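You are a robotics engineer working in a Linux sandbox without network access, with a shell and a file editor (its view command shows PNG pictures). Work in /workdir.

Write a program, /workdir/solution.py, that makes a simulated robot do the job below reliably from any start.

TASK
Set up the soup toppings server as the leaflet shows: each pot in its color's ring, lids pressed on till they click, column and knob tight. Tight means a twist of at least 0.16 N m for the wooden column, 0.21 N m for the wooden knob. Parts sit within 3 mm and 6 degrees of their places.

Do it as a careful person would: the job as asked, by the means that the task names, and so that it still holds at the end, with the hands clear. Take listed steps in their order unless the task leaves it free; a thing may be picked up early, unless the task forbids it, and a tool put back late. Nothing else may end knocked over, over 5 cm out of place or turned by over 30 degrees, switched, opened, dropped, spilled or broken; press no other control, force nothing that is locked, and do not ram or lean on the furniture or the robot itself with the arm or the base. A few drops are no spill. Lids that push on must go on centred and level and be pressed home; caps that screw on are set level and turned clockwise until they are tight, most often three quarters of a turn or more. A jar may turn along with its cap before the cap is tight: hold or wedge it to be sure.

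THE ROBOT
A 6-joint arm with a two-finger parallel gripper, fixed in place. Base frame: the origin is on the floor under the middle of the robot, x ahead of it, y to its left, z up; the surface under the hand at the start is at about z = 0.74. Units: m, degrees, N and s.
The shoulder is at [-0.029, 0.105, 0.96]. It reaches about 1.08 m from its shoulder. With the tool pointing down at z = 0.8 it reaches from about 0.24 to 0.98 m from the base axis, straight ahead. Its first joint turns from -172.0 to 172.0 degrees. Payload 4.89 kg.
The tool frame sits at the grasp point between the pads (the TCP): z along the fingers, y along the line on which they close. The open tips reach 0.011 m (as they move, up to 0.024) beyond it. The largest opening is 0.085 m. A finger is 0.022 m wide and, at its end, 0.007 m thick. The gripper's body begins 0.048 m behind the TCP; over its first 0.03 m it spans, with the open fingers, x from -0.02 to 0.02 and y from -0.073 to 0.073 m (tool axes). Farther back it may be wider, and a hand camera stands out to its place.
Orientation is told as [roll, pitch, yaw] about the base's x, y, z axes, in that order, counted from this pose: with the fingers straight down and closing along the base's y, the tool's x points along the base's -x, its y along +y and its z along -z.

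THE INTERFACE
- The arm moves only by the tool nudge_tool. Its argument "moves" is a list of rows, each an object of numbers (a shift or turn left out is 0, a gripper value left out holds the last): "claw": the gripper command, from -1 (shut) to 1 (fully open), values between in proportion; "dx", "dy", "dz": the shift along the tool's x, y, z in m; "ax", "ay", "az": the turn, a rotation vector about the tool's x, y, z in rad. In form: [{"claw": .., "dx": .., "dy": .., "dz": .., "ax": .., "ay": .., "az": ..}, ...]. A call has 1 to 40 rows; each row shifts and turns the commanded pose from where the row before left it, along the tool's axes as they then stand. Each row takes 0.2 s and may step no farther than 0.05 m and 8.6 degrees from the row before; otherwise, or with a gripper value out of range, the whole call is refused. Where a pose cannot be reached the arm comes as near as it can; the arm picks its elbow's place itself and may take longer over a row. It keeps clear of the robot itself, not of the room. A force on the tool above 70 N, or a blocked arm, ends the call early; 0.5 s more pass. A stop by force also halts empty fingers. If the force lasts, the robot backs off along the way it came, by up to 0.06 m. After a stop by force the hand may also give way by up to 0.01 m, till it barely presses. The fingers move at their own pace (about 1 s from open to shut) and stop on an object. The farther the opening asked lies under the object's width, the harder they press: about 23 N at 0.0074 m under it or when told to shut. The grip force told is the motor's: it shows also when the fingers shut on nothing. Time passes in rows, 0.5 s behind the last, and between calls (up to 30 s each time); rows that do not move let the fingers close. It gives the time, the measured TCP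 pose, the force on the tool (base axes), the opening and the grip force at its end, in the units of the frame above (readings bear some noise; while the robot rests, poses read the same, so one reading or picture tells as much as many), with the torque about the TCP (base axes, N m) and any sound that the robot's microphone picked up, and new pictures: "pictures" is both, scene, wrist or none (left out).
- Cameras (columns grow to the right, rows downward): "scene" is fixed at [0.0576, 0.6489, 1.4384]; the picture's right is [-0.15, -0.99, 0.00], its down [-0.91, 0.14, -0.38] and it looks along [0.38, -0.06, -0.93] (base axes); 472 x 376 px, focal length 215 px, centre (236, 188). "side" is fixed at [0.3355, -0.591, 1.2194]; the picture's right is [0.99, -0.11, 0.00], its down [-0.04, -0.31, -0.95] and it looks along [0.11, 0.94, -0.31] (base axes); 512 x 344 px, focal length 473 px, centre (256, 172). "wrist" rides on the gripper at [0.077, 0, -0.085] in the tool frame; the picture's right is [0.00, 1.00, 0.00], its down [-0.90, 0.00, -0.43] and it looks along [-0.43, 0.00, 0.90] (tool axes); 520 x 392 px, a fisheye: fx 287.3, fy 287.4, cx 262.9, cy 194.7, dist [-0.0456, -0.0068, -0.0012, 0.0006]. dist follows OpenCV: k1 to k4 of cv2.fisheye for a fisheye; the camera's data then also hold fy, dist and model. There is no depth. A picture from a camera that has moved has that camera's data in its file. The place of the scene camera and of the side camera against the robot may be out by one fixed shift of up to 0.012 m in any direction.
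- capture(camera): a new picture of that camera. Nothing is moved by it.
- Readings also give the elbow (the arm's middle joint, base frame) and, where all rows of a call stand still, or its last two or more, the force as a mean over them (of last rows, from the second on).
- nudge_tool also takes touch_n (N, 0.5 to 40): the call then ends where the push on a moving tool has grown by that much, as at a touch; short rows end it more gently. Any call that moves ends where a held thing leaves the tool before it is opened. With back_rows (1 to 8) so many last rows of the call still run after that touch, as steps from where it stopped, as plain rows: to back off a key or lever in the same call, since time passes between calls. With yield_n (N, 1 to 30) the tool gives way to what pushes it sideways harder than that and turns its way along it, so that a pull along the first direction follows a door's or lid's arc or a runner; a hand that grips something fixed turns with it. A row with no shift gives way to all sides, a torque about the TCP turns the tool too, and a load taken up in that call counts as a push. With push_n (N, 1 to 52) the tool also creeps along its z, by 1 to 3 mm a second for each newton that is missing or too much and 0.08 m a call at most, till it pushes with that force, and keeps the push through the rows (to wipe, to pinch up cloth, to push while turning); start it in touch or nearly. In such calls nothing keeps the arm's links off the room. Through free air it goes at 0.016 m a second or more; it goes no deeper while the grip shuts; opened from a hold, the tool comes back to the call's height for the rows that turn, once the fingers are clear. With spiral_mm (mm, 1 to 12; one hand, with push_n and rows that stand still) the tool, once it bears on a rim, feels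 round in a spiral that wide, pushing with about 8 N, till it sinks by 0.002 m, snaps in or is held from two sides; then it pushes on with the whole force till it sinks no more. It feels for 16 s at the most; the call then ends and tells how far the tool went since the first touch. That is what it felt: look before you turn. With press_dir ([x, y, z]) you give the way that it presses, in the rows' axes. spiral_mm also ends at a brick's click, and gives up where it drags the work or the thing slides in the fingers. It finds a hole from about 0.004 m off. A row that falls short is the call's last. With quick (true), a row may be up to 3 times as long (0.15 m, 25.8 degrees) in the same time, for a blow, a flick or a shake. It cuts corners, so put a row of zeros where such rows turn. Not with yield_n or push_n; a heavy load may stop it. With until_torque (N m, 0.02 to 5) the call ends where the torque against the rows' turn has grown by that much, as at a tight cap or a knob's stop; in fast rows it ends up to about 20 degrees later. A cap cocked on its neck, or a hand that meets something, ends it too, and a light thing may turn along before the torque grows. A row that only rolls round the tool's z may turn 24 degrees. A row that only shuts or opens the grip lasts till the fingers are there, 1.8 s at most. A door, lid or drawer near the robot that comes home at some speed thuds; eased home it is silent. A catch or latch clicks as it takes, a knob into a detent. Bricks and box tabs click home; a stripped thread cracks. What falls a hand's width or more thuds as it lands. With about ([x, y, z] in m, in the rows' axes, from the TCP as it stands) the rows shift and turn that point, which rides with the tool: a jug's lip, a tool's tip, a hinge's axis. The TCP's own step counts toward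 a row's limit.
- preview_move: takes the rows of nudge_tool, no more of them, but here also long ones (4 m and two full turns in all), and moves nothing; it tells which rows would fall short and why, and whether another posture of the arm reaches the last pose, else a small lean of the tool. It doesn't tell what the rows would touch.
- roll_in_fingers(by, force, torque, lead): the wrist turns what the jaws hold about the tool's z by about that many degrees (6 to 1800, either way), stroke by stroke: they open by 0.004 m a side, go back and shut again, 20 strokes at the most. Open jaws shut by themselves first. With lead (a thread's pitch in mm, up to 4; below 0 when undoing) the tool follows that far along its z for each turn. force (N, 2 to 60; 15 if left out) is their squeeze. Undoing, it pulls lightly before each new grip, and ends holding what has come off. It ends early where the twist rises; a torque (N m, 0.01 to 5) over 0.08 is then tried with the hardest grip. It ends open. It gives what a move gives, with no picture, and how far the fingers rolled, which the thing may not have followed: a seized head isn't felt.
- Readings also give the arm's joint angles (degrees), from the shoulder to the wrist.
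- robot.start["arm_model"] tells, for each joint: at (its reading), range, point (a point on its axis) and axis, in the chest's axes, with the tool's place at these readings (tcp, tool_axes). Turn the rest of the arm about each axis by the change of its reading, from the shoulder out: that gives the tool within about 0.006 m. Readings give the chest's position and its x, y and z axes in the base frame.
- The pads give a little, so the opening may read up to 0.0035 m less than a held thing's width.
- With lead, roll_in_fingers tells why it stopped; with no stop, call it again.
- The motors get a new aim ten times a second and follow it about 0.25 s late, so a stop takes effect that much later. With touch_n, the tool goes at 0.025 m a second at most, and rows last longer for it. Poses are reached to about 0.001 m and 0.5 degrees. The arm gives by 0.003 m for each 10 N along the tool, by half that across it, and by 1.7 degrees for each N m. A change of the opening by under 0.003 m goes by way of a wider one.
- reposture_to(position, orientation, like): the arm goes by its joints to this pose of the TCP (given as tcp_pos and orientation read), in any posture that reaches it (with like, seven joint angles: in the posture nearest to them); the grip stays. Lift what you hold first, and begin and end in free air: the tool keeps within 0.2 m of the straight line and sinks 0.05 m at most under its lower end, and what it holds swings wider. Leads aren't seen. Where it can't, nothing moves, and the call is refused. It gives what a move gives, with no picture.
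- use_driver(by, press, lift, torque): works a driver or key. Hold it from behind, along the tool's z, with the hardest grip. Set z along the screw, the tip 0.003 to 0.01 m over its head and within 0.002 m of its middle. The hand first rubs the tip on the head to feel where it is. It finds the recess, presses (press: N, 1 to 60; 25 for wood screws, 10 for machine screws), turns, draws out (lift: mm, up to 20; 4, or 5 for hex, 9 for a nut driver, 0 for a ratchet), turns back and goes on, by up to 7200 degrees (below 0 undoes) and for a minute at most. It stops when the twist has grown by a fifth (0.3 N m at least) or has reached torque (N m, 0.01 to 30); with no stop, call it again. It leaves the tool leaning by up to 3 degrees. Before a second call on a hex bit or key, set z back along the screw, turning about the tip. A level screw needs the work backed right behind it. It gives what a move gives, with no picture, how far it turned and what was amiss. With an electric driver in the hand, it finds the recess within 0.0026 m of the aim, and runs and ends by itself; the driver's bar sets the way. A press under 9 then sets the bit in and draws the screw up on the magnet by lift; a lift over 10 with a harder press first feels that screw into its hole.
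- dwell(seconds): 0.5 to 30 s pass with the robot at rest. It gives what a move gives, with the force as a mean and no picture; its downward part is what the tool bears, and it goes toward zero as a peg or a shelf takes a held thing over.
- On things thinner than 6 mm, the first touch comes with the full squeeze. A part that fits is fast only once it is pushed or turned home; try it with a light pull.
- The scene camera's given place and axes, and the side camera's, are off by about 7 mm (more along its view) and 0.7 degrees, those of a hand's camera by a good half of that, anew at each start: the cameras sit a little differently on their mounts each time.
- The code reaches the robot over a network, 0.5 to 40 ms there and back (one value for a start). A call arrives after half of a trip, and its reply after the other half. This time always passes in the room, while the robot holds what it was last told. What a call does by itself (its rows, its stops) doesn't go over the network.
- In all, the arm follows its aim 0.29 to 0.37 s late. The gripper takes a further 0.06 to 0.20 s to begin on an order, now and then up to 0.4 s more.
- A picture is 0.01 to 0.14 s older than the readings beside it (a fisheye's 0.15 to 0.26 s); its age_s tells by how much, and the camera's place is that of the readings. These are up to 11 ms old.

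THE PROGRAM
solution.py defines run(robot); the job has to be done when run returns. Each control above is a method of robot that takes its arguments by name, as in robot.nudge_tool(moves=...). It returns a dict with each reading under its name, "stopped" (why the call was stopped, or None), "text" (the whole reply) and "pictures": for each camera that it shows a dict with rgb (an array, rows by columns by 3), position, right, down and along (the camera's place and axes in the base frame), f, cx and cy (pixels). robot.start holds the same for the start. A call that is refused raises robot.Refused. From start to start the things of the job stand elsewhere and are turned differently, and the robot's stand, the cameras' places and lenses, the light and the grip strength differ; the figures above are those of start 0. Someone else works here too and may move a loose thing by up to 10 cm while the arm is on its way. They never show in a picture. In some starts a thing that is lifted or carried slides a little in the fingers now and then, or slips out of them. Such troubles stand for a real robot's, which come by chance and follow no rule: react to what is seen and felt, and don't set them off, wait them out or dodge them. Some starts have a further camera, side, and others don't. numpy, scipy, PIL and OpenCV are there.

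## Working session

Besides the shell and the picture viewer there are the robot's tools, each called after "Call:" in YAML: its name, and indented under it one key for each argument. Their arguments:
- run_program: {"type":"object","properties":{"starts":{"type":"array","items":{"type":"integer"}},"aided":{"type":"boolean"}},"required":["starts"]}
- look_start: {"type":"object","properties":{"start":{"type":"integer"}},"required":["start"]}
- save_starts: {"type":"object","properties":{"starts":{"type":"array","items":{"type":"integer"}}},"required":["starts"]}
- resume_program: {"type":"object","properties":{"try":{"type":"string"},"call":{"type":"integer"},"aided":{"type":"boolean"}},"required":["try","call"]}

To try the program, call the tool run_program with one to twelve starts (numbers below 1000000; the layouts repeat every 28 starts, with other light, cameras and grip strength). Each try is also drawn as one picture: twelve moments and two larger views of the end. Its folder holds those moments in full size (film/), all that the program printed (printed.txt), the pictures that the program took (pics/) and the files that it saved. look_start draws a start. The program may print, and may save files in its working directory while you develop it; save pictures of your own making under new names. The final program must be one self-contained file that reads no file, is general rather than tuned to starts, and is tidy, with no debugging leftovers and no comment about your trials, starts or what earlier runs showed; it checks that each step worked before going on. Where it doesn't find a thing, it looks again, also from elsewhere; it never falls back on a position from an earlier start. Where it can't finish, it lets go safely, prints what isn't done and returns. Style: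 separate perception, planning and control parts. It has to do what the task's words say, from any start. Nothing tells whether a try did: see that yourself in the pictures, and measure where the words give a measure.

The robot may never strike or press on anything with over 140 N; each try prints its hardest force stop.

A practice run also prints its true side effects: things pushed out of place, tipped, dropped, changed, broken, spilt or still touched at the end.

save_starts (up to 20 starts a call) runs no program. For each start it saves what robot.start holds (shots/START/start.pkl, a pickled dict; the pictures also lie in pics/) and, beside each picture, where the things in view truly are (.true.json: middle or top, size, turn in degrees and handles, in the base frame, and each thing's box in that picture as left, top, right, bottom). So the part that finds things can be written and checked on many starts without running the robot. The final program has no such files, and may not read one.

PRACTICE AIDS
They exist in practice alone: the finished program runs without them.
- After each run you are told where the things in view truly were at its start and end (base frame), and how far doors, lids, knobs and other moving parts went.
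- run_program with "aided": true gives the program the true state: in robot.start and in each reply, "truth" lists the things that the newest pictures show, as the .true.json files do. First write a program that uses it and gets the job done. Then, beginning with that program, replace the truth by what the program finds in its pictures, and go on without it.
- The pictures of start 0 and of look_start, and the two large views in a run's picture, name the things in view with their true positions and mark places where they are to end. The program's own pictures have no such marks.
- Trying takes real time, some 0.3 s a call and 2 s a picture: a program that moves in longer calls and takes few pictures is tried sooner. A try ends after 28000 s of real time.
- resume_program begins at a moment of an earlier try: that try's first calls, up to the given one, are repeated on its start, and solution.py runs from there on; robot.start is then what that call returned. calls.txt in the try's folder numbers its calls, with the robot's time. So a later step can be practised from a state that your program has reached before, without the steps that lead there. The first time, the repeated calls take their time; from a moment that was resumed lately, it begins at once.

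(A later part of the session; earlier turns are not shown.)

```bash
cd /workdir; sed -n 330,650p src/e_find.py
```

```text
    level = table + BOARD / 2 + shape.core[:, 0].max()
    mosaic = plan.mosaic(views, [LOOKS[kind].lying(view) for view in views], level)
    offsets = plan.offsets(np.hypot(shape.height / 2, shape.radius) + 0.015)
    stances = [lying_stance(shape, yaw) for yaw in range(0, 360, 30 if shape.stubby else 6)]
    score, best = np.zeros(allowed.shape), np.zeros(allowed.shape, int)
    for i, stance in enumerate(stances):
        gap = shape.distance(apply(inverse(stance), offsets))
        contrast = plan.mean(mosaic, gap < 0.0005) - plan.mean(mosaic, (gap > 0.004) & (gap < 0.014))
        score, best = np.maximum(score, contrast), np.where(contrast > score, i, best)
    cells = plan.peaks(score * allowed, 0.04, max(0.15, 0.5 * (score * allowed).max()), count)
    print("LYING", [(np.round(plan.xy[c], 3), round(score[c], 2)) for c in cells])
    return [shift(*plan.xy[cell], level) @ stances[best[cell]] for cell in cells]


def best_views(part, views, count=5):
    """The nearest of the views that show the part."""
    shown = [view for view in views if view.shows(part.middle, 12)]
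    return sorted(shown, key=lambda view: np.linalg.norm(view.eye - part.middle))[:count]


def neighbours(part, solids, reach=0.13):
    return [(shape, pose) for shape, pose in solids if flat_distance(place_of(pose), part.middle) < reach + shape.radius]


def fit_options(part, others):
    return dict(others=neighbours(part, others), contrast=LOOKS[part.kind].contrast,
                spacing=0.002 if part.shape.radius > 0.02 else 0.0012)


def blurs_for(part, views, reach=0.004):
    """Blurs, in pixels, for a fit that starts up to reach away."""
    widest = max(reach * view.focal[0] / np.linalg.norm(view.eye - part.middle) for view in views)
    return np.geomspace(np.clip(widest, 3.0, 9.0), 0.8, 5 if widest > 5 else 4)


def measure_standing(part, views, others, level_enough):
    options, blurs = fit_options(part, others), blurs_for(part, views)
    top = shift(z=part.shape.height)
    straighten = swing(part.pose[:3, 2], -UP if part.upside_down else UP)
    upright = frame(place_of(part.pose @ top), straighten @ part.pose[:3, :3]) @ inverse(top)
    levels = [fit_edges(part.body, moved(upright, dz * UP), views, (0.004, 0.004, 0.004, 0, 0, 0), blurs, **options)
              for dz in (-BOARD / 2, BOARD / 2)]
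    level, match = max(((p, edge_score(part.body, p, views, **options)) for p in levels), key=lambda item: item[1])
    best = level, match
    if LOOKS[part.kind].may_lean and 0.15 < match < level_enough:
        leaning = [level @ top @ turn("z", a) @ turn("x", 14) @ turn("z", -a) @ inverse(top) for a in range(0, 360, 45)]
        leaning = [fit_edges(part.body, p, views, (0.008, 0.008, 0.005, 8, 8, 0), blurs[:2], **options) for p in leaning]
        for start in sorted(leaning, key=lambda p: -edge_score(part.body, p, views, **options))[:2] + [part.pose]:
            pose = fit_edges(part.body, start, views, (0.008, 0.008, 0.005, 10, 10, 0), blurs[1:], **options)
            score = edge_score(part.body, pose, views, **options)
            if 5 < lean_of(pose) < 30 and score > max(best[1], match + 0.02):
                best = pose, score
    return best


def measure_lying(part, views, others):
    options, blurs = fit_options(part, others), blurs_for(part, views)
    yaws = range(0, 360, 20) if part.shape.stubby else (0, -5, 5, 180)
    starts = [frame(part.middle) @ turn("z", yaw) @ frame(-part.middle) @ part.pose for yaw in yaws]
    starts = [slide_search(part.body, pose, views, 0.008, step=0.002, blur=2.0, **options) for pose in starts]
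    starts.sort(key=lambda pose: -edge_score(part.body, pose, views, blur=2.0, **options))
    poses = [fit_edges(part.body, pose, views, (0.008, 0.008, 0.006, 10, 10, 15), blurs, **options)
             for pose in starts[:4]]
    poses = [along(place_of(pose), pose[:3, 2]) for pose in poses]
    return max(((pose, edge_score(part.body, pose, views, **options)) for pose in poses), key=lambda fit: fit[1])


def measure_perched(part, views, others):
    options, blurs = fit_options(part, others), blurs_for(part, views)
    pose = fit_edges(part.body, part.pose, views, (0.008, 0.008, 0.008, 12, 12, 12), blurs, **options)
    pose = along(place_of(pose), pose[:3, 2])
    return pose, edge_score(part.body, pose, views, **options)


ROUGH = 0.04    # toppings look rougher than this, plain plastic does not


def roughness(pose, views, others):
    """How uneven the pot's top looks; ROUGH where the views do not show it."""
    ticks = np.arange(-0.012, 0.0121, 0.003)
    points = apply(pose, [(x, y, SHAPES["pot"].height - 0.002) for x in ticks for y in ticks])
    found = []
    for view in views:
        hidden = any(shape.hides(apply(inverse(where), points), apply(inverse(where), view.eye)).any()
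                     for shape, where in others)
        if unit(view.eye - points[0]) @ pose[:3, 2] > 0.35 and view.shows(points).all() and not hidden:
            levels = np.log(view.sample(view.project(points)).mean(axis=1) + 20).reshape(len(ticks), -1)
            found.append(np.mean([np.abs(np.diff(levels, 2, axis=axis)).mean() for axis in (0, 1)]))
    return np.mean(found) if found else ROUGH


def is_at_rest(part, scene, without):
    """Whether the part, as measured, touches the table, a board or a known thing, and overlaps nothing."""
    def gaps(rise):
        return scene.distance(apply(raised(part.pose, rise), part.shape.skin(0.003)), without)

    height = part.lowest - scene.table
    return (height > -0.007 and (height < BOARD + 0.007 or gaps(0).min() < 0.005)
            and min(np.mean(gaps(rise) == 0) for rise in (0, 0.003)) < 0.08)


def measure(part, views, scene, without, level_enough=1.0):
    """The part fitted to the views from its present pose; no lean is tried if it matches that well when level.

    without is the scene's own record of the part, if it has one.
    """
    others, fits = scene.solids(without), []
    either_way = part.perched or (part.strayed and LOOKS[part.kind].may_flip and not part.lying)
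    for start in (part.pose, part.pose @ part.shape.overturned)[:1 + either_way]:
        guess = dataclasses.replace(part, pose=start, views=views)
        if part.perched:
            guess.pose, guess.match = measure_perched(guess, views, others)
        elif part.lying:
            guess.pose, guess.match = measure_lying(guess, views, others)
        else:
            guess.pose, guess.match = measure_standing(guess, views, others, level_enough)
        fits.append(guess)
    best = max(fits, key=lambda fit: fit.match + 0.02 * fit.pose[2, 2] + 0.2 * is_at_rest(fit, scene, without))
    if part.strayed and part.kind == "pot":
        # Toppings show at a pot's open end, while its bottom is plain.
        ends = best.pose, best.pose @ part.shape.overturned
        best.pose = max(ends, key=lambda pose: roughness(pose, views, neighbours(part, others)))
    return best


def pot_side(pose, view, heights, others):
    """The colours of a pot's wall every two degrees round it, and how squarely the view shows them."""
    points = apply(pose, np.array([circle(0.0252, height, 180) for height in heights]))
    facing = np.sum(unit(view.eye - points) * (circle(1.0, 0, 180) @ pose[:3, :3].T), axis=2)
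    weight = ramp(facing, 0.15, 0.8) * view.shows(points)
    for shape, where in others:
        back = inverse(where)
        weight[weight > 0] *= ~shape.hides(apply(back, points[weight > 0]), apply(back, view.eye))
    return view.sample(view.project(points)), weight.min(axis=0) / np.linalg.norm(view.eye - place_of(pose))


def pot_tints(part, others):
    """How well the pot's wall matches each colour."""
    total, count = np.zeros(len(HUES)), 1e-6
    for view in part.views:
        rgb, weight = pot_side(part.pose, view, (0.008, 0.011, 0.039, 0.042), neighbours(part, others))
        total += [np.sum(tint(rgb, colour).mean(axis=0) * weight) for colour in HUES]
        count += weight.sum()
    return dict(zip(HUES, total / count))


def read_label(part, views, others):
    """The pot's pose turned so that the label lies on its -y, and whether the views settle that."""
    total, weight = np.zeros(180), np.zeros(180)
    for view in views:
        pose = fit_edges(part.body, part.pose, [view], (0.001, 0.001, 0, 0, 0, 0), (1.5, 0.8), **fit_options(part, others))
        rgb, w = pot_side(pose, view, (0.020, 0.023, 0.026, 0.029, 0.038, 0.041), neighbours(part, others))
        band, wall = chroma(rgb[:4].mean(axis=0)), chroma(rgb[4:].mean(axis=0))
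        paper = ramp(np.linalg.norm(band - wall, axis=1) / np.maximum(np.linalg.norm(wall, axis=1), 0.3), 0.25, 0.7)
        total, weight = total + paper * w ** 2, weight + w ** 2
    yaws = np.arange(0, 360, 0.5)
    label = ramp(np.abs(wrap(np.arange(0, 360, 2) - yaws[:, None] + 90)), LABEL_ARC / 2 + 3, LABEL_ARC / 2 - 3)
    misfit = np.sum(weight * (label - total / np.maximum(weight, 1e-9)) ** 2, axis=1)
    yaw = np.degrees(np.angle(np.sum(np.exp(1j * np.radians(yaws) - (misfit - misfit.min()) / 0.5))))
    margin = misfit[np.abs(wrap(yaws - yaw)) > 9].min() - misfit.min()
    return part.pose @ turn("z", yaw), float(margin)


def is_credible(part, scene, without=None):
    """Whether the part, as measured, matches the pictures, rests on the table or a board, and overlaps nothing."""
    axis = apply(part.pose, np.linspace(0.1, 0.9, 4)[:, None] * part.shape.height * UP)
    gap = min(shape.distance(apply(inverse(pose), axis)).min() for shape, pose in scene.solids(without))
    return (part.match >= LOOKS[part.kind].match and -0.007 < part.lowest - scene.table < BOARD + 0.007
            and gap > 0.5 * part.shape.outline[1, 0])


def candidates(kind, views, plan, scene, count, lying, without=None):
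    """One after the other, credible parts of this kind, standing or lying, where no known thing is."""
    others, spot = scene.solids(without), spot_lying if lying else spot_standing
    allowed = free_cells(kind, views, plan, scene, without)
    for pose in spot(kind, [view.masked(others) for view in views], plan, scene.table, allowed, count):
        part = Part(kind, pose, in_holder=kind == "spoon" and not lying, strayed=without is not None)
        shown = best_views(part, views)
        if len(shown) > 1:
            part = measure(part, shown, scene, without, LOOKS[kind].match + 0.08)
            if is_credible(part, scene, without):
                part.pose = moved(part.pose, max(scene.table - part.lowest, 0) * UP)
                yield part


def distinct(parts):
    """The parts, best match first, without those that lie where a better one does."""
    parts = sorted(parts, key=lambda part: -part.match)
    return [part for i, part in enumerate(parts)
            if all(flat_distance(part.middle, other.middle) > part.shape.radius + 0.01 for other in parts[:i])]


def detect(kind, views, plan, scene, count):
    """Up to count more parts of this kind, best first; those that stand are sought first."""
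    found = []
    for lying in (False, True)[:1 + bool(LOOKS[kind].lying)]:
        for part in candidates(kind, views, plan, scene, count + (3 if lying else 10), lying):
            found = distinct(found + [part])
            if len(found) >= count and found[count - 1].match > LOOKS[kind].match + 0.05:
                return found[:count]
    return found[:count]


def whereabouts(part, views, plan, scene):
    """The part as it may now stand or lie, the likeliest guess first."""
    found = [guess for lying in (False, True)[:1 + bool(LOOKS[part.kind].lying)]
             for guess in candidates(part.kind, views, plan, scene, 4 if lying else 6, lying, part)]
    return [guess for guess in distinct(found)
            if part.kind != "pot" or pot_tints(guess, scene.solids(part))[part.colour] > 0.05]


def name_colours(scene):
    """Gives each loose pot one of the colours that are left, so that they match best as a whole."""
    pots = scene.loose("pot")
    taken = [pot.colour for pot in scene.all_of("pot") if pot.placed]
    left = [colour for colour in HUES if colour not in taken]
    tints = [pot_tints(pot, scene.solids(pot)) for pot in pots]
    costs = np.array([[-np.log(tint_of[colour] + 0.01) for colour in left] for tint_of in tints]).reshape(len(pots), len(left))
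    for row, column in zip(*linear_sum_assignment(costs)):
        pots[row].colour = left[column]


BOWL_MATCH = 0.38    # the least share of a bowl's outline that must lie on edges


def read_bowl(part, views, play):
    """The spoon's pose, turned about its handle and shifted by up to play to fit its bowl, and how well that fits."""
    ticks = np.linspace(-play, play, 1 + 2 * min(round(play / 0.0003), 9))
    shifts = np.array([(x, y, 0) for x in ticks for y in ticks if np.hypot(x, y) <= play + 1e-6])
    views = [view for view in views if view.shows(apply(part.pose, BOWL.centre), 30)]

    def support(pose):
        total = np.zeros(len(shifts))
        for view in views:
            points, tangents, _ = BOWL.edges(apply(inverse(pose), view.eye), 0.00195)
            probe = EdgeProbe(view, apply(pose, points), tangents @ pose[:3, :3].T, 4 + round(4000 * play), 6.0)
            total += probe.support(shifts @ probe.gain.T, 1.0) / len(points) / len(views)
        return total

    poses = [part.pose @ turn("z", yaw) for yaw in range(0, 360, 2)]
    scores = np.array([support(pose) for pose in poses])
    best = np.argmax(sum(np.roll(scores.max(axis=1), k) for k in range(-2, 3)))
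    return moved(poses[best], shifts[np.argmax(scores[best])]), float(scores[best].max())


def measure_fallen_spoon(spoon, views, scene):
    """The pose of a spoon that does not stand, fitted to its handle and its bowl, and how well the bowl fits."""
    body, options = body_of(spoon.shape) + body_of(BOWL), fit_options(spoon, scene.solids(spoon))
    pose, match = read_bowl(spoon, views, play=0.004)
    pose = fit_edges(body, pose, views, (0.002, 0.002, 0.003, 4, 4, 4), (2, 1.2, 0.8),
                     prior=spoon.pose @ turn("z", yaw_of(inverse(spoon.pose) @ pose)), **options)
    middle, axis = apply(pose, spoon.shape.height / 2 * UP), pose[:3, 2]
    afloat = wrap(middle[2] - scene.table - spoon.shape.outline[1, 0], BOARD)
    # Shiny metal tells its slant badly, but its height tells whether it lies flat.
    if lean_of(pose) > 84 and abs(afloat) < 0.0024 and middle[2] < scene.table + 2 * BOARD:
        flat = frame(middle - afloat * UP, swing(axis, axis * (1, 1, 0)) @ pose[:3, :3])
        pose = fit_edges(body, flat @ shift(z=-spoon.shape.height / 2), views, (0.002, 0.002, 0, 0, 0, 3),
                         (2, 1.2, 0.8), **options)
    level = along(place_of(pose), pose[:3, 2])
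    return level @ turn("z", round(yaw_of(inverse(level) @ pose), -1)), match


def match_of(part, views, others):
    return edge_score(part.body, part.pose, views, **fit_options(part, others))


def examine(part, views, scene):
    """The part as close views show it, at or near its known place; None if the last view does not show it there."""
    others = scene.solids(part)
    options = fit_options(part, others)
    pose = slide_search(part.body, part.pose, views, 0.012, step=0.0015, blur=2.0, **options)
    earlier = part.views[:3] if flat_distance(place_of(pose), place_of(part.pose)) < 0.004 else []
    seen = measure(dataclasses.replace(part, pose=pose), views + earlier, scene, part)
    for level in (scene.table, scene.table + BOARD):
        if lean_of(seen.pose) < 1 and abs(seen.lowest - level) < 0.003:
            rested = moved(seen.pose, (level - seen.lowest) * UP)
            seen.pose = fit_edges(part.body, rested, views, (0.002, 0.002, 0, 0, 0, 0), (2.0, 1.2, 0.8), **options)
    seen.match = match_of(seen, views[-1:], others)
    seen.pose = moved(seen.pose, max(scene.table - seen.lowest, 0) * UP)
    return seen if seen.match > 0.85 * LOOKS[part.kind].match else None


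def measure_hold(part, hold, view):
    """The held part's pose in the tool frame; it may have slid down between the pads, or swung round them."""
    views, options = [view.from_tool()], fit_options(part, [])
    down = -view.tool[2, :3] * (1, 0, 1)
    pinch = shift(z=fingertip_reach(view.opening) - 0.008)

    def swung(pivot, sag=0.0):
        return pinch @ turn("x", sag) @ turn("y", pivot) @ inverse(pinch) @ hold

    def best_fit(starts, spread, blurs=(3, 1.8, 1.0, 0.8)):
        poses = [fit_edges(part.body, start, views, spread, blurs, **options) for start in starts]
        return max(((pose, edge_score(part.body, pose, views, **options)) for pose in poses), key=lambda fit: fit[1])

    if part.kind == "dish":
        # It is held by its wall alone, so it may also sag and slide outward.
        starts = [swung(pivot, sag) for pivot in (0, -10, 10) for sag in (0, -6, 6, -12, 12)]
        pose, match = best_fit(starts, (0.004, 0.004, 0.004, 5, 5, 5), (6, 4, 2.5, 1.5, 1.0, 0.8))
        change = place_of(pose) - place_of(hold)
        print("HOLDS", round(match, 2), np.round(change * 1000, 1))
        if match < 0.35:
            return hold
        return pose if np.linalg.norm(change) > 0.0035 else moved(hold, change / 2)
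    unmoved, match = best_fit([hold], (0.0003, 0.0003, 0.0002, 0.3, 0.3, 0))
    starts = [moved(swung(pivot), slid * down)
              for pivot in (0, -6, 6, -12, 12, -20, 20) for slid in np.arange(0, 0.025, 0.002)]
    starts.sort(key=lambda pose: -edge_score(part.body, pose, views, blur=2.5, **options))
    pose, other_match = best_fit(starts[:6], (0.0003, 0.0003, 0.0005, 0.3, 1.0, 0))
    print("HOLDS", round(match, 2), round(other_match, 2), np.round(place_of(unmoved) - place_of(hold), 4) * 1000, np.round(place_of(pose) - place_of(hold), 4) * 1000, round(angle_between(pose[:3, 2], hold[:3, 2]), 1))
    if other_match > match + 0.08:
        return pose
    return moved(hold, 0.5 * (place_of(unmoved) - place_of(hold)) * (1, 0, 0))


def measure_seated(part, seat, views, others, rise=0.002):
    """The part's pose as the views show it at its seat, and how well it matches."""
    seated = dataclasses.replace(part, pose=seat)
    pose = fit_edges(part.body, seat, views, (0.002, 0.002, rise, 0, 0, 0), blurs_for(seated, views, 0.003),
                     **fit_options(seated, others))
    return pose, match_of(dataclasses.replace(part, pose=pose), views, others)
```

```bash
cd /workdir; cat src/f_fallen.py src/k_lookout.py; cat t_x1.py; cat dev.py
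```

```text
# ======================================================================================
# Perception: a part that has come down on or against other things
# ======================================================================================

class Landing:
    """A grid over the place where a part may have come down."""

    CELL = 0.003
    HALF = 0.18
    DEPTH = 0.2

    def __init__(self, centre, table):
        self.corner = np.r_[centre[:2] - self.HALF, table]
        self.size = (np.array([2 * self.HALF, 2 * self.HALF, self.DEPTH]) / self.CELL).astype(int)

    def cells_of(self, points):
        return np.round((points - self.corner) / self.CELL).astype(int)

    def relief(self, solids, border):
        """The height of the solids, or else of the table, over each cell and over a border of more cells."""
        heights = np.full(self.size[:2] + 2 * border, self.corner[2] + BOARD / 2, np.float32)
        points = np.concatenate([apply(pose, shape.skin(self.CELL / 2)) for shape, pose in solids])
        cells = self.cells_of(points)[:, :2] + border
        inside = ((cells >= 0) & (cells < heights.shape)).all(axis=1)
        np.maximum.at(heights, tuple(cells[inside].T), points[inside, 2])
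        return heights

    def rests(self, shape, solids):
        """The poses in which the shape can rest: turned a little any way, its middle would lie higher.

        They come as pairs: a stance with its middle at the origin, and the places for that middle.
        """
        border = int(np.hypot(shape.radius, shape.height / 2) / self.CELL) + 2
        heights, (rows, cols) = self.relief(solids, border), self.size[:2]
        step = 10 if shape.stubby else 6
        stances = np.array([[turn("z", yaw) @ turn("y", tilt) @ shift(z=-shape.height / 2)
                             for yaw in range(0, 360, step)] for tilt in range(0, 181, step)])
        levels = np.zeros(stances.shape[:2] + (rows, cols), np.float32)
        for index in np.ndindex(stances.shape[:2]):
            points = apply(stances[index], shape.skin(self.CELL))
            points = points[np.argsort(points[:, 2])]
            cells = np.trunc(points[:, :2] / self.CELL).astype(int) + border
            for k in np.unique(cells @ (2 * border, 1), return_index=True)[1]:
                i, j = cells[k]
                np.maximum(levels[index], heights[i:i + rows, j:j + cols] - np.float32(points[k, 2]), out=levels[index])
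        lowest = minimum_filter(levels, (3, 3, 1, 1), mode=("nearest", "wrap", "nearest", "nearest"))
        resting = levels < lowest + 0.0007
        resting[[0, -1], 1:] = False
        for index in np.ndindex(stances.shape[:2]):
            xy = self.corner[:2] + np.argwhere(resting[index]) * self.CELL
            yield stances[index], np.c_[xy, levels[index][resting[index]]]

    def volume(self, views, images):
        """For each cell of the space over the grid, the mean of the images' values in the views that show it."""
        points = self.corner + np.indices(self.size).transpose(1, 2, 3, 0) * self.CELL
        total = count = 0
        for view, image in zip(views, images):
            values, seen = np.moveaxis(view.sample(view.project(points), np.dstack([image, view.free])), -1, 0)
            total, count = total + values * seen, count + seen
        return total / (count + 0.5)

    def mean_at(self, volume, points):
        return volume[tuple(np.moveaxis(np.clip(self.cells_of(points), 0, self.size - 1), -1, 0))].mean(axis=-1)


def evenly(values, count):
    return values[np.linspace(0, len(values) - 1, count).astype(int)]


@functools.cache
def outlines(shape):
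    """The shape's visible edge points and tangents, as seen from its +x side, every ten degrees from above to below."""
    found = []
    for angle in range(0, 181, 10):
        eye = shape.height / 2 * UP + 0.3 * turn("y", angle)[:3, 2]
        points, tangents, outward = shape.edges(eye, 0.002)
        shown = ~shape.hides(points + 0.0005 * outward, eye)
        found.append((evenly(points[shown], 32), evenly(tangents[shown], 32)))
    return np.array(found)


def strange_edges(view, solids):
    """The picture's edge directions, blurred, without the edges of the known solids."""
    strange = view.free.copy()
    for x, y in np.round(view.project(visible_edges(solids, np.eye(4), view, spacing=0.001)[0])).astype(int):
        cv2.circle(strange, (x, y), 2, 0, -1)
    return cv2.GaussianBlur(edge_directions(np.log(view.image + 30), 0.03) * strange[..., None], (0, 0), 1.5)


def outline_votes(shape, middles, axes, view, edges):
    """For each place and axis of the shape, how much of its outline runs along the edges."""
    rays = unit(view.eye - middles)
    cosine = np.sum(rays * axes, axis=1)
    toward = unit(rays - cosine[:, None] * axes)
    turned = np.stack([toward, np.cross(axes, toward), axes], axis=1)
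    seen = outlines(shape)[np.round(np.degrees(np.arccos(np.clip(cosine, -1, 1))) / 10).astype(int)]
    points = middles[:, None] + (seen[:, 0] - shape.height / 2 * UP) @ turned
    pixels = view.project(points)
    x, y = np.moveaxis(unit(view.project(points + 1e-4 * seen[:, 1] @ turned) - pixels), -1, 0)
    straight, diagonal = np.moveaxis(view.sample(pixels, edges), -1, 0)
    return np.mean(straight * (y * y - x * x) - diagonal * 2 * x * y, axis=1)


def spot_fallen(part, views, centre, scene, count):
    """Rough poses in which the part can rest near the centre, and which suit the pictures; best first."""
    shape, others, landing = part.shape, scene.solids(part), Landing(centre, scene.table)
    colours = [tint(view.image, part.colour) if part.colour else LOOKS[part.kind].surface(view) for view in views]
    volume, skin = landing.volume(views, np.float32(colours)), evenly(shape.skin(landing.CELL), 23)
    rows = []
    for stance, middles in landing.rests(shape, others):
        colour = landing.mean_at(volume, middles[:, None] + apply(stance, skin))
        rows.append(np.c_[middles, np.tile(stance[:3, 2], (len(middles), 1)), colour][colour > 0.1])
    rows = np.concatenate(rows)
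    rows = rows[np.argsort(-rows[:, 6])[:200000]]
    middles, axes, score = rows[:, :3], rows[:, 3:6], np.zeros(len(rows))
    for view in views:
        edges = strange_edges(view, others)
        for first in range(0, len(rows), 5000):
            some = slice(first, first + 5000)
            score[some] += outline_votes(FLAT_SPOON if part.kind == "spoon" else shape, middles[some], axes[some], view, edges) * rows[some, 6]
    poses = []
    while len(poses) < count and score.max(initial=0) > 0:
        best = np.argmax(score)
        poses.append(along(middles[best], axes[best]) @ shift(z=-shape.height / 2))
        score[(np.linalg.norm(middles - middles[best], axis=1) < 0.01) & (axes @ axes[best] > 0.9)] = 0
    return poses


def perches(part, views, centre, scene):
    """The part as it may rest on or against the known things near the centre, the likeliest guess first."""
    found = []
    for pose in spot_fallen(part, views, centre, scene, 12):
        guess = Part(part.kind, pose, part.colour, strayed=True, perched=True)
        guess = measure(guess, best_views(guess, views, 6), scene, part)
        print("PERCH", np.round(apply(pose, part.shape.height / 2 * UP), 3), round(tilt_of(pose)), np.round(guess.middle, 3), round(tilt_of(guess.pose)), round(guess.match, 2), is_at_rest(guess, scene, part))
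        if guess.match > 0.85 * LOOKS[part.kind].match and is_at_rest(guess, scene, part):
            found.append(guess)
    return distinct(found)


# ======================================================================================
# Task: looking round
# ======================================================================================

SURVEY_HEIGHT = 1.06
# Distance from the robot, and bearing from the server's.
SURVEY_STOPS = [(0.45, -14), (0.45, -44), (0.68, -46), (0.80, -32), (0.80, -15),
                (0.80, 15), (0.80, 32), (0.68, 46), (0.45, 44), (0.45, 14)]
# Yaw from the server's bearing, pitch, roll and distance.
CALIBRATION_STOPS = [(-110, 10, 0, 0.29), (-50, 25, 0, 0.25), (0, -10, 0, 0.27), (0, 10, 20, 0.28),
                     (50, 25, 0, 0.30), (110, 10, -15, 0.26)]
SEARCH_STOPS = [(-120, -5, 0, 0.32), (-60, -8, 0, 0.32), (0, 15, 0, 0.36), (0, -12, 0, 0.32),
                (60, -8, 0, 0.32), (120, -5, 0, 0.32)]


class Lookout:
    """Takes the hand, with its camera, from place to place, and keeps the scene up to date."""

    def __init__(self, arm):
        self.arm = arm
        self.scene = Scene(shift(*arm.pose[:2, 3], TABLE_GUESS + SLAB_HEIGHT))
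        self.planner = Planner(arm.kinematics, self.scene)
        self.held = self.hold = None    # the part in the hand, and its pose in the tool frame

    def note_hold(self, part=None, hold=None):
        self.held, self.hold, self.arm.carrying = part, hold, part is not None

    def bearing_of(self, point):
        return bearing(point - self.arm.kinematics.origin)

    def travel(self, goal, opening=None):
        """Goes to the goal by a clear way; the last leg starts afresh from the measured pose."""
        widest = max(self.arm.opening, opening or 0.0)
        corners = self.planner.route(self.arm.pose, goal, widest, self.held, self.hold)
        if corners is None:
            raise Trouble("no clear way for the hand")
        corners = [pose for pose, before in zip(corners, [self.arm.pose] + corners)
                   if not np.allclose(pose, before, atol=1e-4)] or [goal]
        stopped = len(corners) > 1 and self.arm.move(*corners[:-1], opening=opening)
        if stopped or self.arm.move(goal, step=0.035, opening=opening):
            raise Trouble(f"the hand was stopped on its way: {self.arm.reading['stopped']}")
        if self.held and self.arm.opening < 0.35 * HANDLING[self.held.kind].width:
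            raise Dropped("the fingers are empty")

    def look_from(self, pose, opening=None):
        self.travel(pose, opening)
        return self.arm.view()

    def look_at(self, point, stops):
        """Views of the point; each stop is a yaw from its bearing, a pitch, a roll and a distance."""
        opening, views = None if self.held else FULL_OPENING, []
        for yaw, pitch, roll, distance in stops:
            pose = self.planner.viewpoint(point, self.bearing_of(point) + yaw, distance, FULL_OPENING, pitch, roll)
            if pose is not None:
                views.append(self.look_from(pose, opening))
        return views

    def high_pose(self, distance, direction, yaw=0.0, height=SURVEY_HEIGHT):
        xy = (self.arm.kinematics.origin + distance * heading(direction))[:2]
        return tool_pose((*xy, height), direction + yaw)

    def sweep(self, yaw=0.0, height=SURVEY_HEIGHT):
        """Views of the whole table."""
        middle = self.bearing_of(place_of(self.scene.server))
        poses = [self.high_pose(distance, middle + aside, yaw, height) for distance, aside in SURVEY_STOPS]
        return [self.look_from(pose, FULL_OPENING) for pose in poses if self.planner.is_free(pose, FULL_OPENING)]

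    def sweeps(self):
        """Ever new sets of views of the table, lower than the first and from other sides."""
        for yaw, height in ((35, 0.96), (-35, 0.98), (0, 0.93)):
            yield self.sweep(yaw, height)

    def spot_server(self, guess):
        """The server's rough pose, sought from high up: first where it is guessed, then farther round."""
        for aside, distance in ((0, 0.5), (0, 0.62), (-30, 0.5), (30, 0.5), (60, 0.5), (-60, 0.5)):
            view = self.look_from(self.high_pose(distance, self.bearing_of(guess) + aside))
            pose, score = find_server(view, self.scene.table)
            if score > 0.15:
                return pose
        raise Trouble("the server is not to be seen")

    def survey(self):
        """Finds the server, the leaflet, the table's edges and the parts, and fits the hand camera's mount."""
        arm, scene = self.arm, self.scene
        guess, _ = find_server(View(arm.robot.start["pictures"]["scene"]), TABLE_GUESS)
        arm.move(raised(arm.pose, max(SURVEY_HEIGHT - arm.pose[2, 3], 0)), opening=FULL_OPENING)
        scene.server = self.spot_server(place_of(arm.pose if guess is None else guess))
        views = self.sweep()
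        facing = self.bearing_of(place_of(scene.server))
        scene.leaflet = find_leaflet(views, scene.server, facing)
        scene.table_top = find_table_top(views, scene.leaflet)
        scene.server = fit_server(scene.server, showing(views, scene.server), ())
        views += self.look_at(place_of(scene.server), CALIBRATION_STOPS)
        scene.server, arm.mount = calibrate(scene.server, showing(views, scene.server))
        for view in views:
            view.mount = arm.mount
        scene.leaflet = find_leaflet(views, scene.server, facing)
        if not self.add_parts(views, COUNTS):
            self.add_parts(views + next(self.sweeps()), COUNTS)

    def add_parts(self, views, kinds):
        """Looks in the views for the parts that are not yet known; returns whether all are known now."""
        scene = self.scene
        plan = Plan(place_of(scene.server), 0.72)
        for kind in kinds:
            missing = COUNTS[kind] - len(scene.all_of(kind))
            if missing:
                scene.parts += detect(kind, views, plan, scene, missing)
                if kind == "pot":
                    name_colours(scene)
        return all(len(scene.all_of(kind)) == COUNTS[kind] for kind in kinds)

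    def need_all(self, kind):
        """Makes sure that all the parts of this kind are known."""
        if len(self.scene.all_of(kind)) < COUNTS[kind] and not any(self.add_parts(v, [kind]) for v in self.sweeps()):
            raise Trouble(f"a {kind} is not to be seen")

    def guesses(self, part, near):
        """Where a lost part may be: round the given place, then round the server, then on the whole table."""
        scene, server = self.scene, place_of(self.scene.server)
        for spot in [near, server][:1 + (flat_distance(near, server) > 0.05)]:
            views = self.look_at(np.r_[spot[:2], server[2]], SEARCH_STOPS)
            yield from whereabouts(part, views, Plan(spot, 0.28), scene)[:2]
            yield from perches(part, views, spot, scene)[:3]
        for views in self.sweeps():
            yield from whereabouts(part, views, Plan(server, 0.72), scene)[:3]

    def search(self, part, near):
        """Finds a part anew that is not where it was."""
        for guess in self.guesses(part, near):
            part.pose, part.views, part.strayed = guess.pose, guess.views, True
            part.in_holder, part.perched = guess.in_holder, guess.perched
            if self.confirm(part, self.close_views(part)) and is_at_rest(part, self.scene, part):
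                return
        raise Trouble(f"the {part.name} is not to be seen")

    def close_views(self, part):
        """Views of the part from close by; of one that has fallen, from all round."""
        if not (part.lying or part.perched):
            return self.look_at(part.middle, [(-45, -5, 0, 0.2), (30, -5, 0, 0.2)])
        lengthways = wrap(bearing(part.pose[:3, 2]) - self.bearing_of(part.middle), 180)
        yaws = sorted((wrap(lengthways + aside) for aside in (-40, 40, 180)), key=abs, reverse=True)
        return self.look_at(part.middle, [(yaw, -15, 0, 0.19) for yaw in yaws])

    def confirm(self, part, views):
        """Whether close views show the part about where it is thought to be; if so, it is measured in them."""
        seen = examine(part, views, self.scene) if views else None
        if seen is None:
            return False
        part.pose, part.views, part.match = seen.pose, seen.views, seen.match
        if part.kind == "pot" and not part.lying:
            part.pose, _ = read_label(part, part.views, self.scene.solids(part))
        if part.kind != "spoon":
            return True
        if part.in_holder:
            pose, match = read_bowl(part, views, play=0.0009)
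            part.pose = frame(place_of(part.pose), pose[:3, :3])
        else:
            part.pose, match = measure_fallen_spoon(part, views, self.scene)
        print("INBOWL", round(match, 2))
        if match > BOWL_MATCH or (part.in_holder and self.check_spoon(part)):
            return True
        self.scene.vacate(part)
        return False

    def check_spoon(self, spoon):
        """Whether pictures show the bowl where the spoon stands; if so, its pose is turned as they show it."""
        edgeways = wrap(yaw_of(spoon.pose) - self.bearing_of(spoon.middle), 180)
        for stops in ([(edgeways, 17), (edgeways, -8)], [(-45, -5), (30, -5)], [(-15, -15), (70, 5)]):
            views = self.look_at(apply(spoon.pose, BOWL.centre), [(yaw, pitch, 0, 0.17) for yaw, pitch in stops])
            pose, spoon.match = read_bowl(spoon, views, play=0.0027)
            print("BOWL", round(wrap(yaw_of(pose) - yaw_of(self.scene.server))), round(spoon.match, 2), np.round((place_of(pose) - place_of(spoon.pose)) * 1000, 1))
            if spoon.match > BOWL_MATCH:
                spoon.pose = frame(place_of(spoon.pose), pose[:3, :3])
                return True
        spoon.match = 0.0
        return False

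    def check_server(self, view):
        """Whether the view shows the server where it was; if not, it is measured anew from several sides."""
        scene = self.scene

        def others():
            return [solid for part in scene.parts if part.placed for solid in solids_of(part.body, part.pose)]

        if server_is_at(scene.server, [view], others() + solids_of(self.held.body, self.arm.pose @ self.hold)):
            return True
        for spot in (lambda _: scene.server, self.spot_server):
            scene.move_server(spot(place_of(scene.server)))
            views = self.look_at(place_of(scene.server), [(yaw, 5, 0, 0.34) for yaw in (-100, -35, 35, 100)])
            pose = fit_server(scene.server, views, others())
            if server_is_at(pose, views, others()):
                scene.move_server(pose)
                return False
        raise Trouble("the server is not to be seen")
from dev import *
views,sc,_=load('runs/023_start36/d0035_detect_pot.pkl')
plan=Plan(place_of(sc.server),0.72)
for k in ('pot','lid','dish','column'): sc.parts+=detect(k,views,plan,sc,COUNTS[k])
kind='spoon';others=sc.solids()
allowed=free_cells(kind,views,plan,sc,None)
for pose in spot_standing(kind,[v.masked(others) for v in views],plan,sc.table,allowed,13):
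    part=Part(kind,pose,in_holder=True); shown=best_views(part,views)
    if len(shown)>1:
        p=measure(part,shown,sc,None,0.38); print(np.round(place_of(pose),3),np.round(place_of(p.pose),3),round(p.match,2),is_credible(p,sc),len(shown))
part=Part(kind,shift(0.255,0.757,0.748),in_holder=True); shown=best_views(part,views); p=measure(part,shown,sc,None,0.38); print(np.round(place_of(p.pose),3),p.match,[round(match_of(p,[v],others),2) for v in shown])
from sol import *
import pickle, json, glob
from mont import mont
R0=np.diag([-1.,1,-1])
def toolpose(r): return frame(r['tcp_pos'],Rotation.from_euler('xyz',r['orientation'],degrees=True).as_matrix()@R0)
def mkview(r,mount=None): return View(r['pictures']['wrist'],toolpose(r),r['gripper_width'],mount)
def overlay(view,items,scale=3,size=None,others=(),centre=None):
    im=cv2.resize(view.rgb[:,:,::-1],None,fx=scale,fy=scale,interpolation=cv2.INTER_CUBIC)
    allp=[]
    for body,pose in items:
        p,_=visible_edges(body,pose,view,others,0.002)
        uv=(view.project(p)+0.5)*scale-0.5; allp.append(uv)
        for u in uv: cv2.circle(im,(int(u[0]*16),int(u[1]*16)),10,(255,255,0),-1,cv2.LINE_AA,4)
    if size:
        allp=np.concatenate(allp)
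        c=(allp.min(0)+allp.max(0))/2 if len(allp) else (view.project(place_of(items[0][1]))*scale)
        if centre is not None: c=view.project(np.array(centre,float))*scale
        M=np.float32([[1,0,int(size/2-c[0])],[0,1,int(size/2-c[1])]])
        im=cv2.warpAffine(im,M,(size,size))
    return im
def fit_dims(make,x0,views,sig,blurs=(2,1.5,1,0.7,0.7),**kw):
    """make(x)->(body,pose). dims through numeric derivative of unfiltered edge points"""
    x=np.array(x0,float);sig=np.array(sig,float)
    for blur in blurs:
        N=np.diag(1/sig**2);data=[]
        body,pose=make(x)
        for v in views:
            p,t=visible_edges(body,pose,v,(),0.0015)
            if len(p)<4: continue
            pr=EdgeProbe(v,p,t,np.ceil(2.5*blur+1),kw.get('contrast',10))
            def allpts(b,po):
                return np.concatenate([apply(po@l,s.edges(apply(inverse(po@l),v.eye),0.0015)[0]) for s,l in b if s.rims or s.sides])
            from scipy.spatial import cKDTree
            J=[]
            for i in range(len(x)):
                y=x.copy();y[i]+=1e-3;q=allpts(*make(y));_,j=cKDTree(q).query(p)
                J.append(np.clip(np.sum((q[j]-p)*pr.gain,1)/1e-3,-10,10))
            data.append((pr,np.array(J).T))
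        ch=np.zeros(len(x))
        for _ in range(15):
            A=N.copy();b=-(x-x0)/sig**2
            for pr,J in data:
                t,w=pr.pull(J@ch,blur);A+=(J.T*w)@J/2;b+=(J.T*w)@t/2
            ch=np.linalg.solve(A,b)
        x=x+ch
    return x,np.sqrt(np.diag(np.linalg.inv(A)))
def truth(s):
    th={}
    for c in ['scene','side','wrist']:
        for t in json.load(open(f'shots/{s%28}/pics/000_{c}.true.json'))['things']: th[(t['name'],tuple(t['centre']))]=t
    return list(th.values())
SURV=[1,2,3,4,5,6,7,8,9,10,11,12,15,16,19,21]
def survey(s,mount=None):
    log=pickle.load(open(glob.glob(f'runs/01[12]_start{s}/log.pkl')[0],'rb'))
    return [mkview(d,mount) for n,k,d in log if d.get('pictures')]
def tpose(t):
    return shift(*t['centre'])@turn('z',t['yaw'])
def tserver(s):
    t=[t for t in truth(s) if 'server' in t['name']][0]
    return shift(*t['centre'][:2],.762)@turn('z',t['yaw'])
def mstr(m): return f"{np.round(m[:3,3]*1000,1)} {np.round(np.degrees(Rotation.from_matrix(m[:3,:3]).as_rotvec()),2)}"
np.set_printoptions(suppress=True,linewidth=200,precision=4)
def unpack(x):
    if isinstance(x,list): return [unpack(y) for y in x]
    if isinstance(x,tuple) and x and isinstance(x[0],str):
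        if x[0]=='view':
            v=View.__new__(View);v.__dict__.update(x[2]);v.rgb=cv2.imdecode(x[1],1);v.image=cv2.GaussianBlur(v.rgb.astype(np.float32),(0,0),0.6);return v
        if x[0]=='part': return Part(**{k:unpack(v) for k,v in x[1].items()})
        if x[0]=='scene': return Scene(x[1],x[2],unpack(x[3]),*x[4:])
    return x
def load(pattern):
    return unpack(pickle.load(open(sorted(glob.glob(pattern))[0],'rb')))
```

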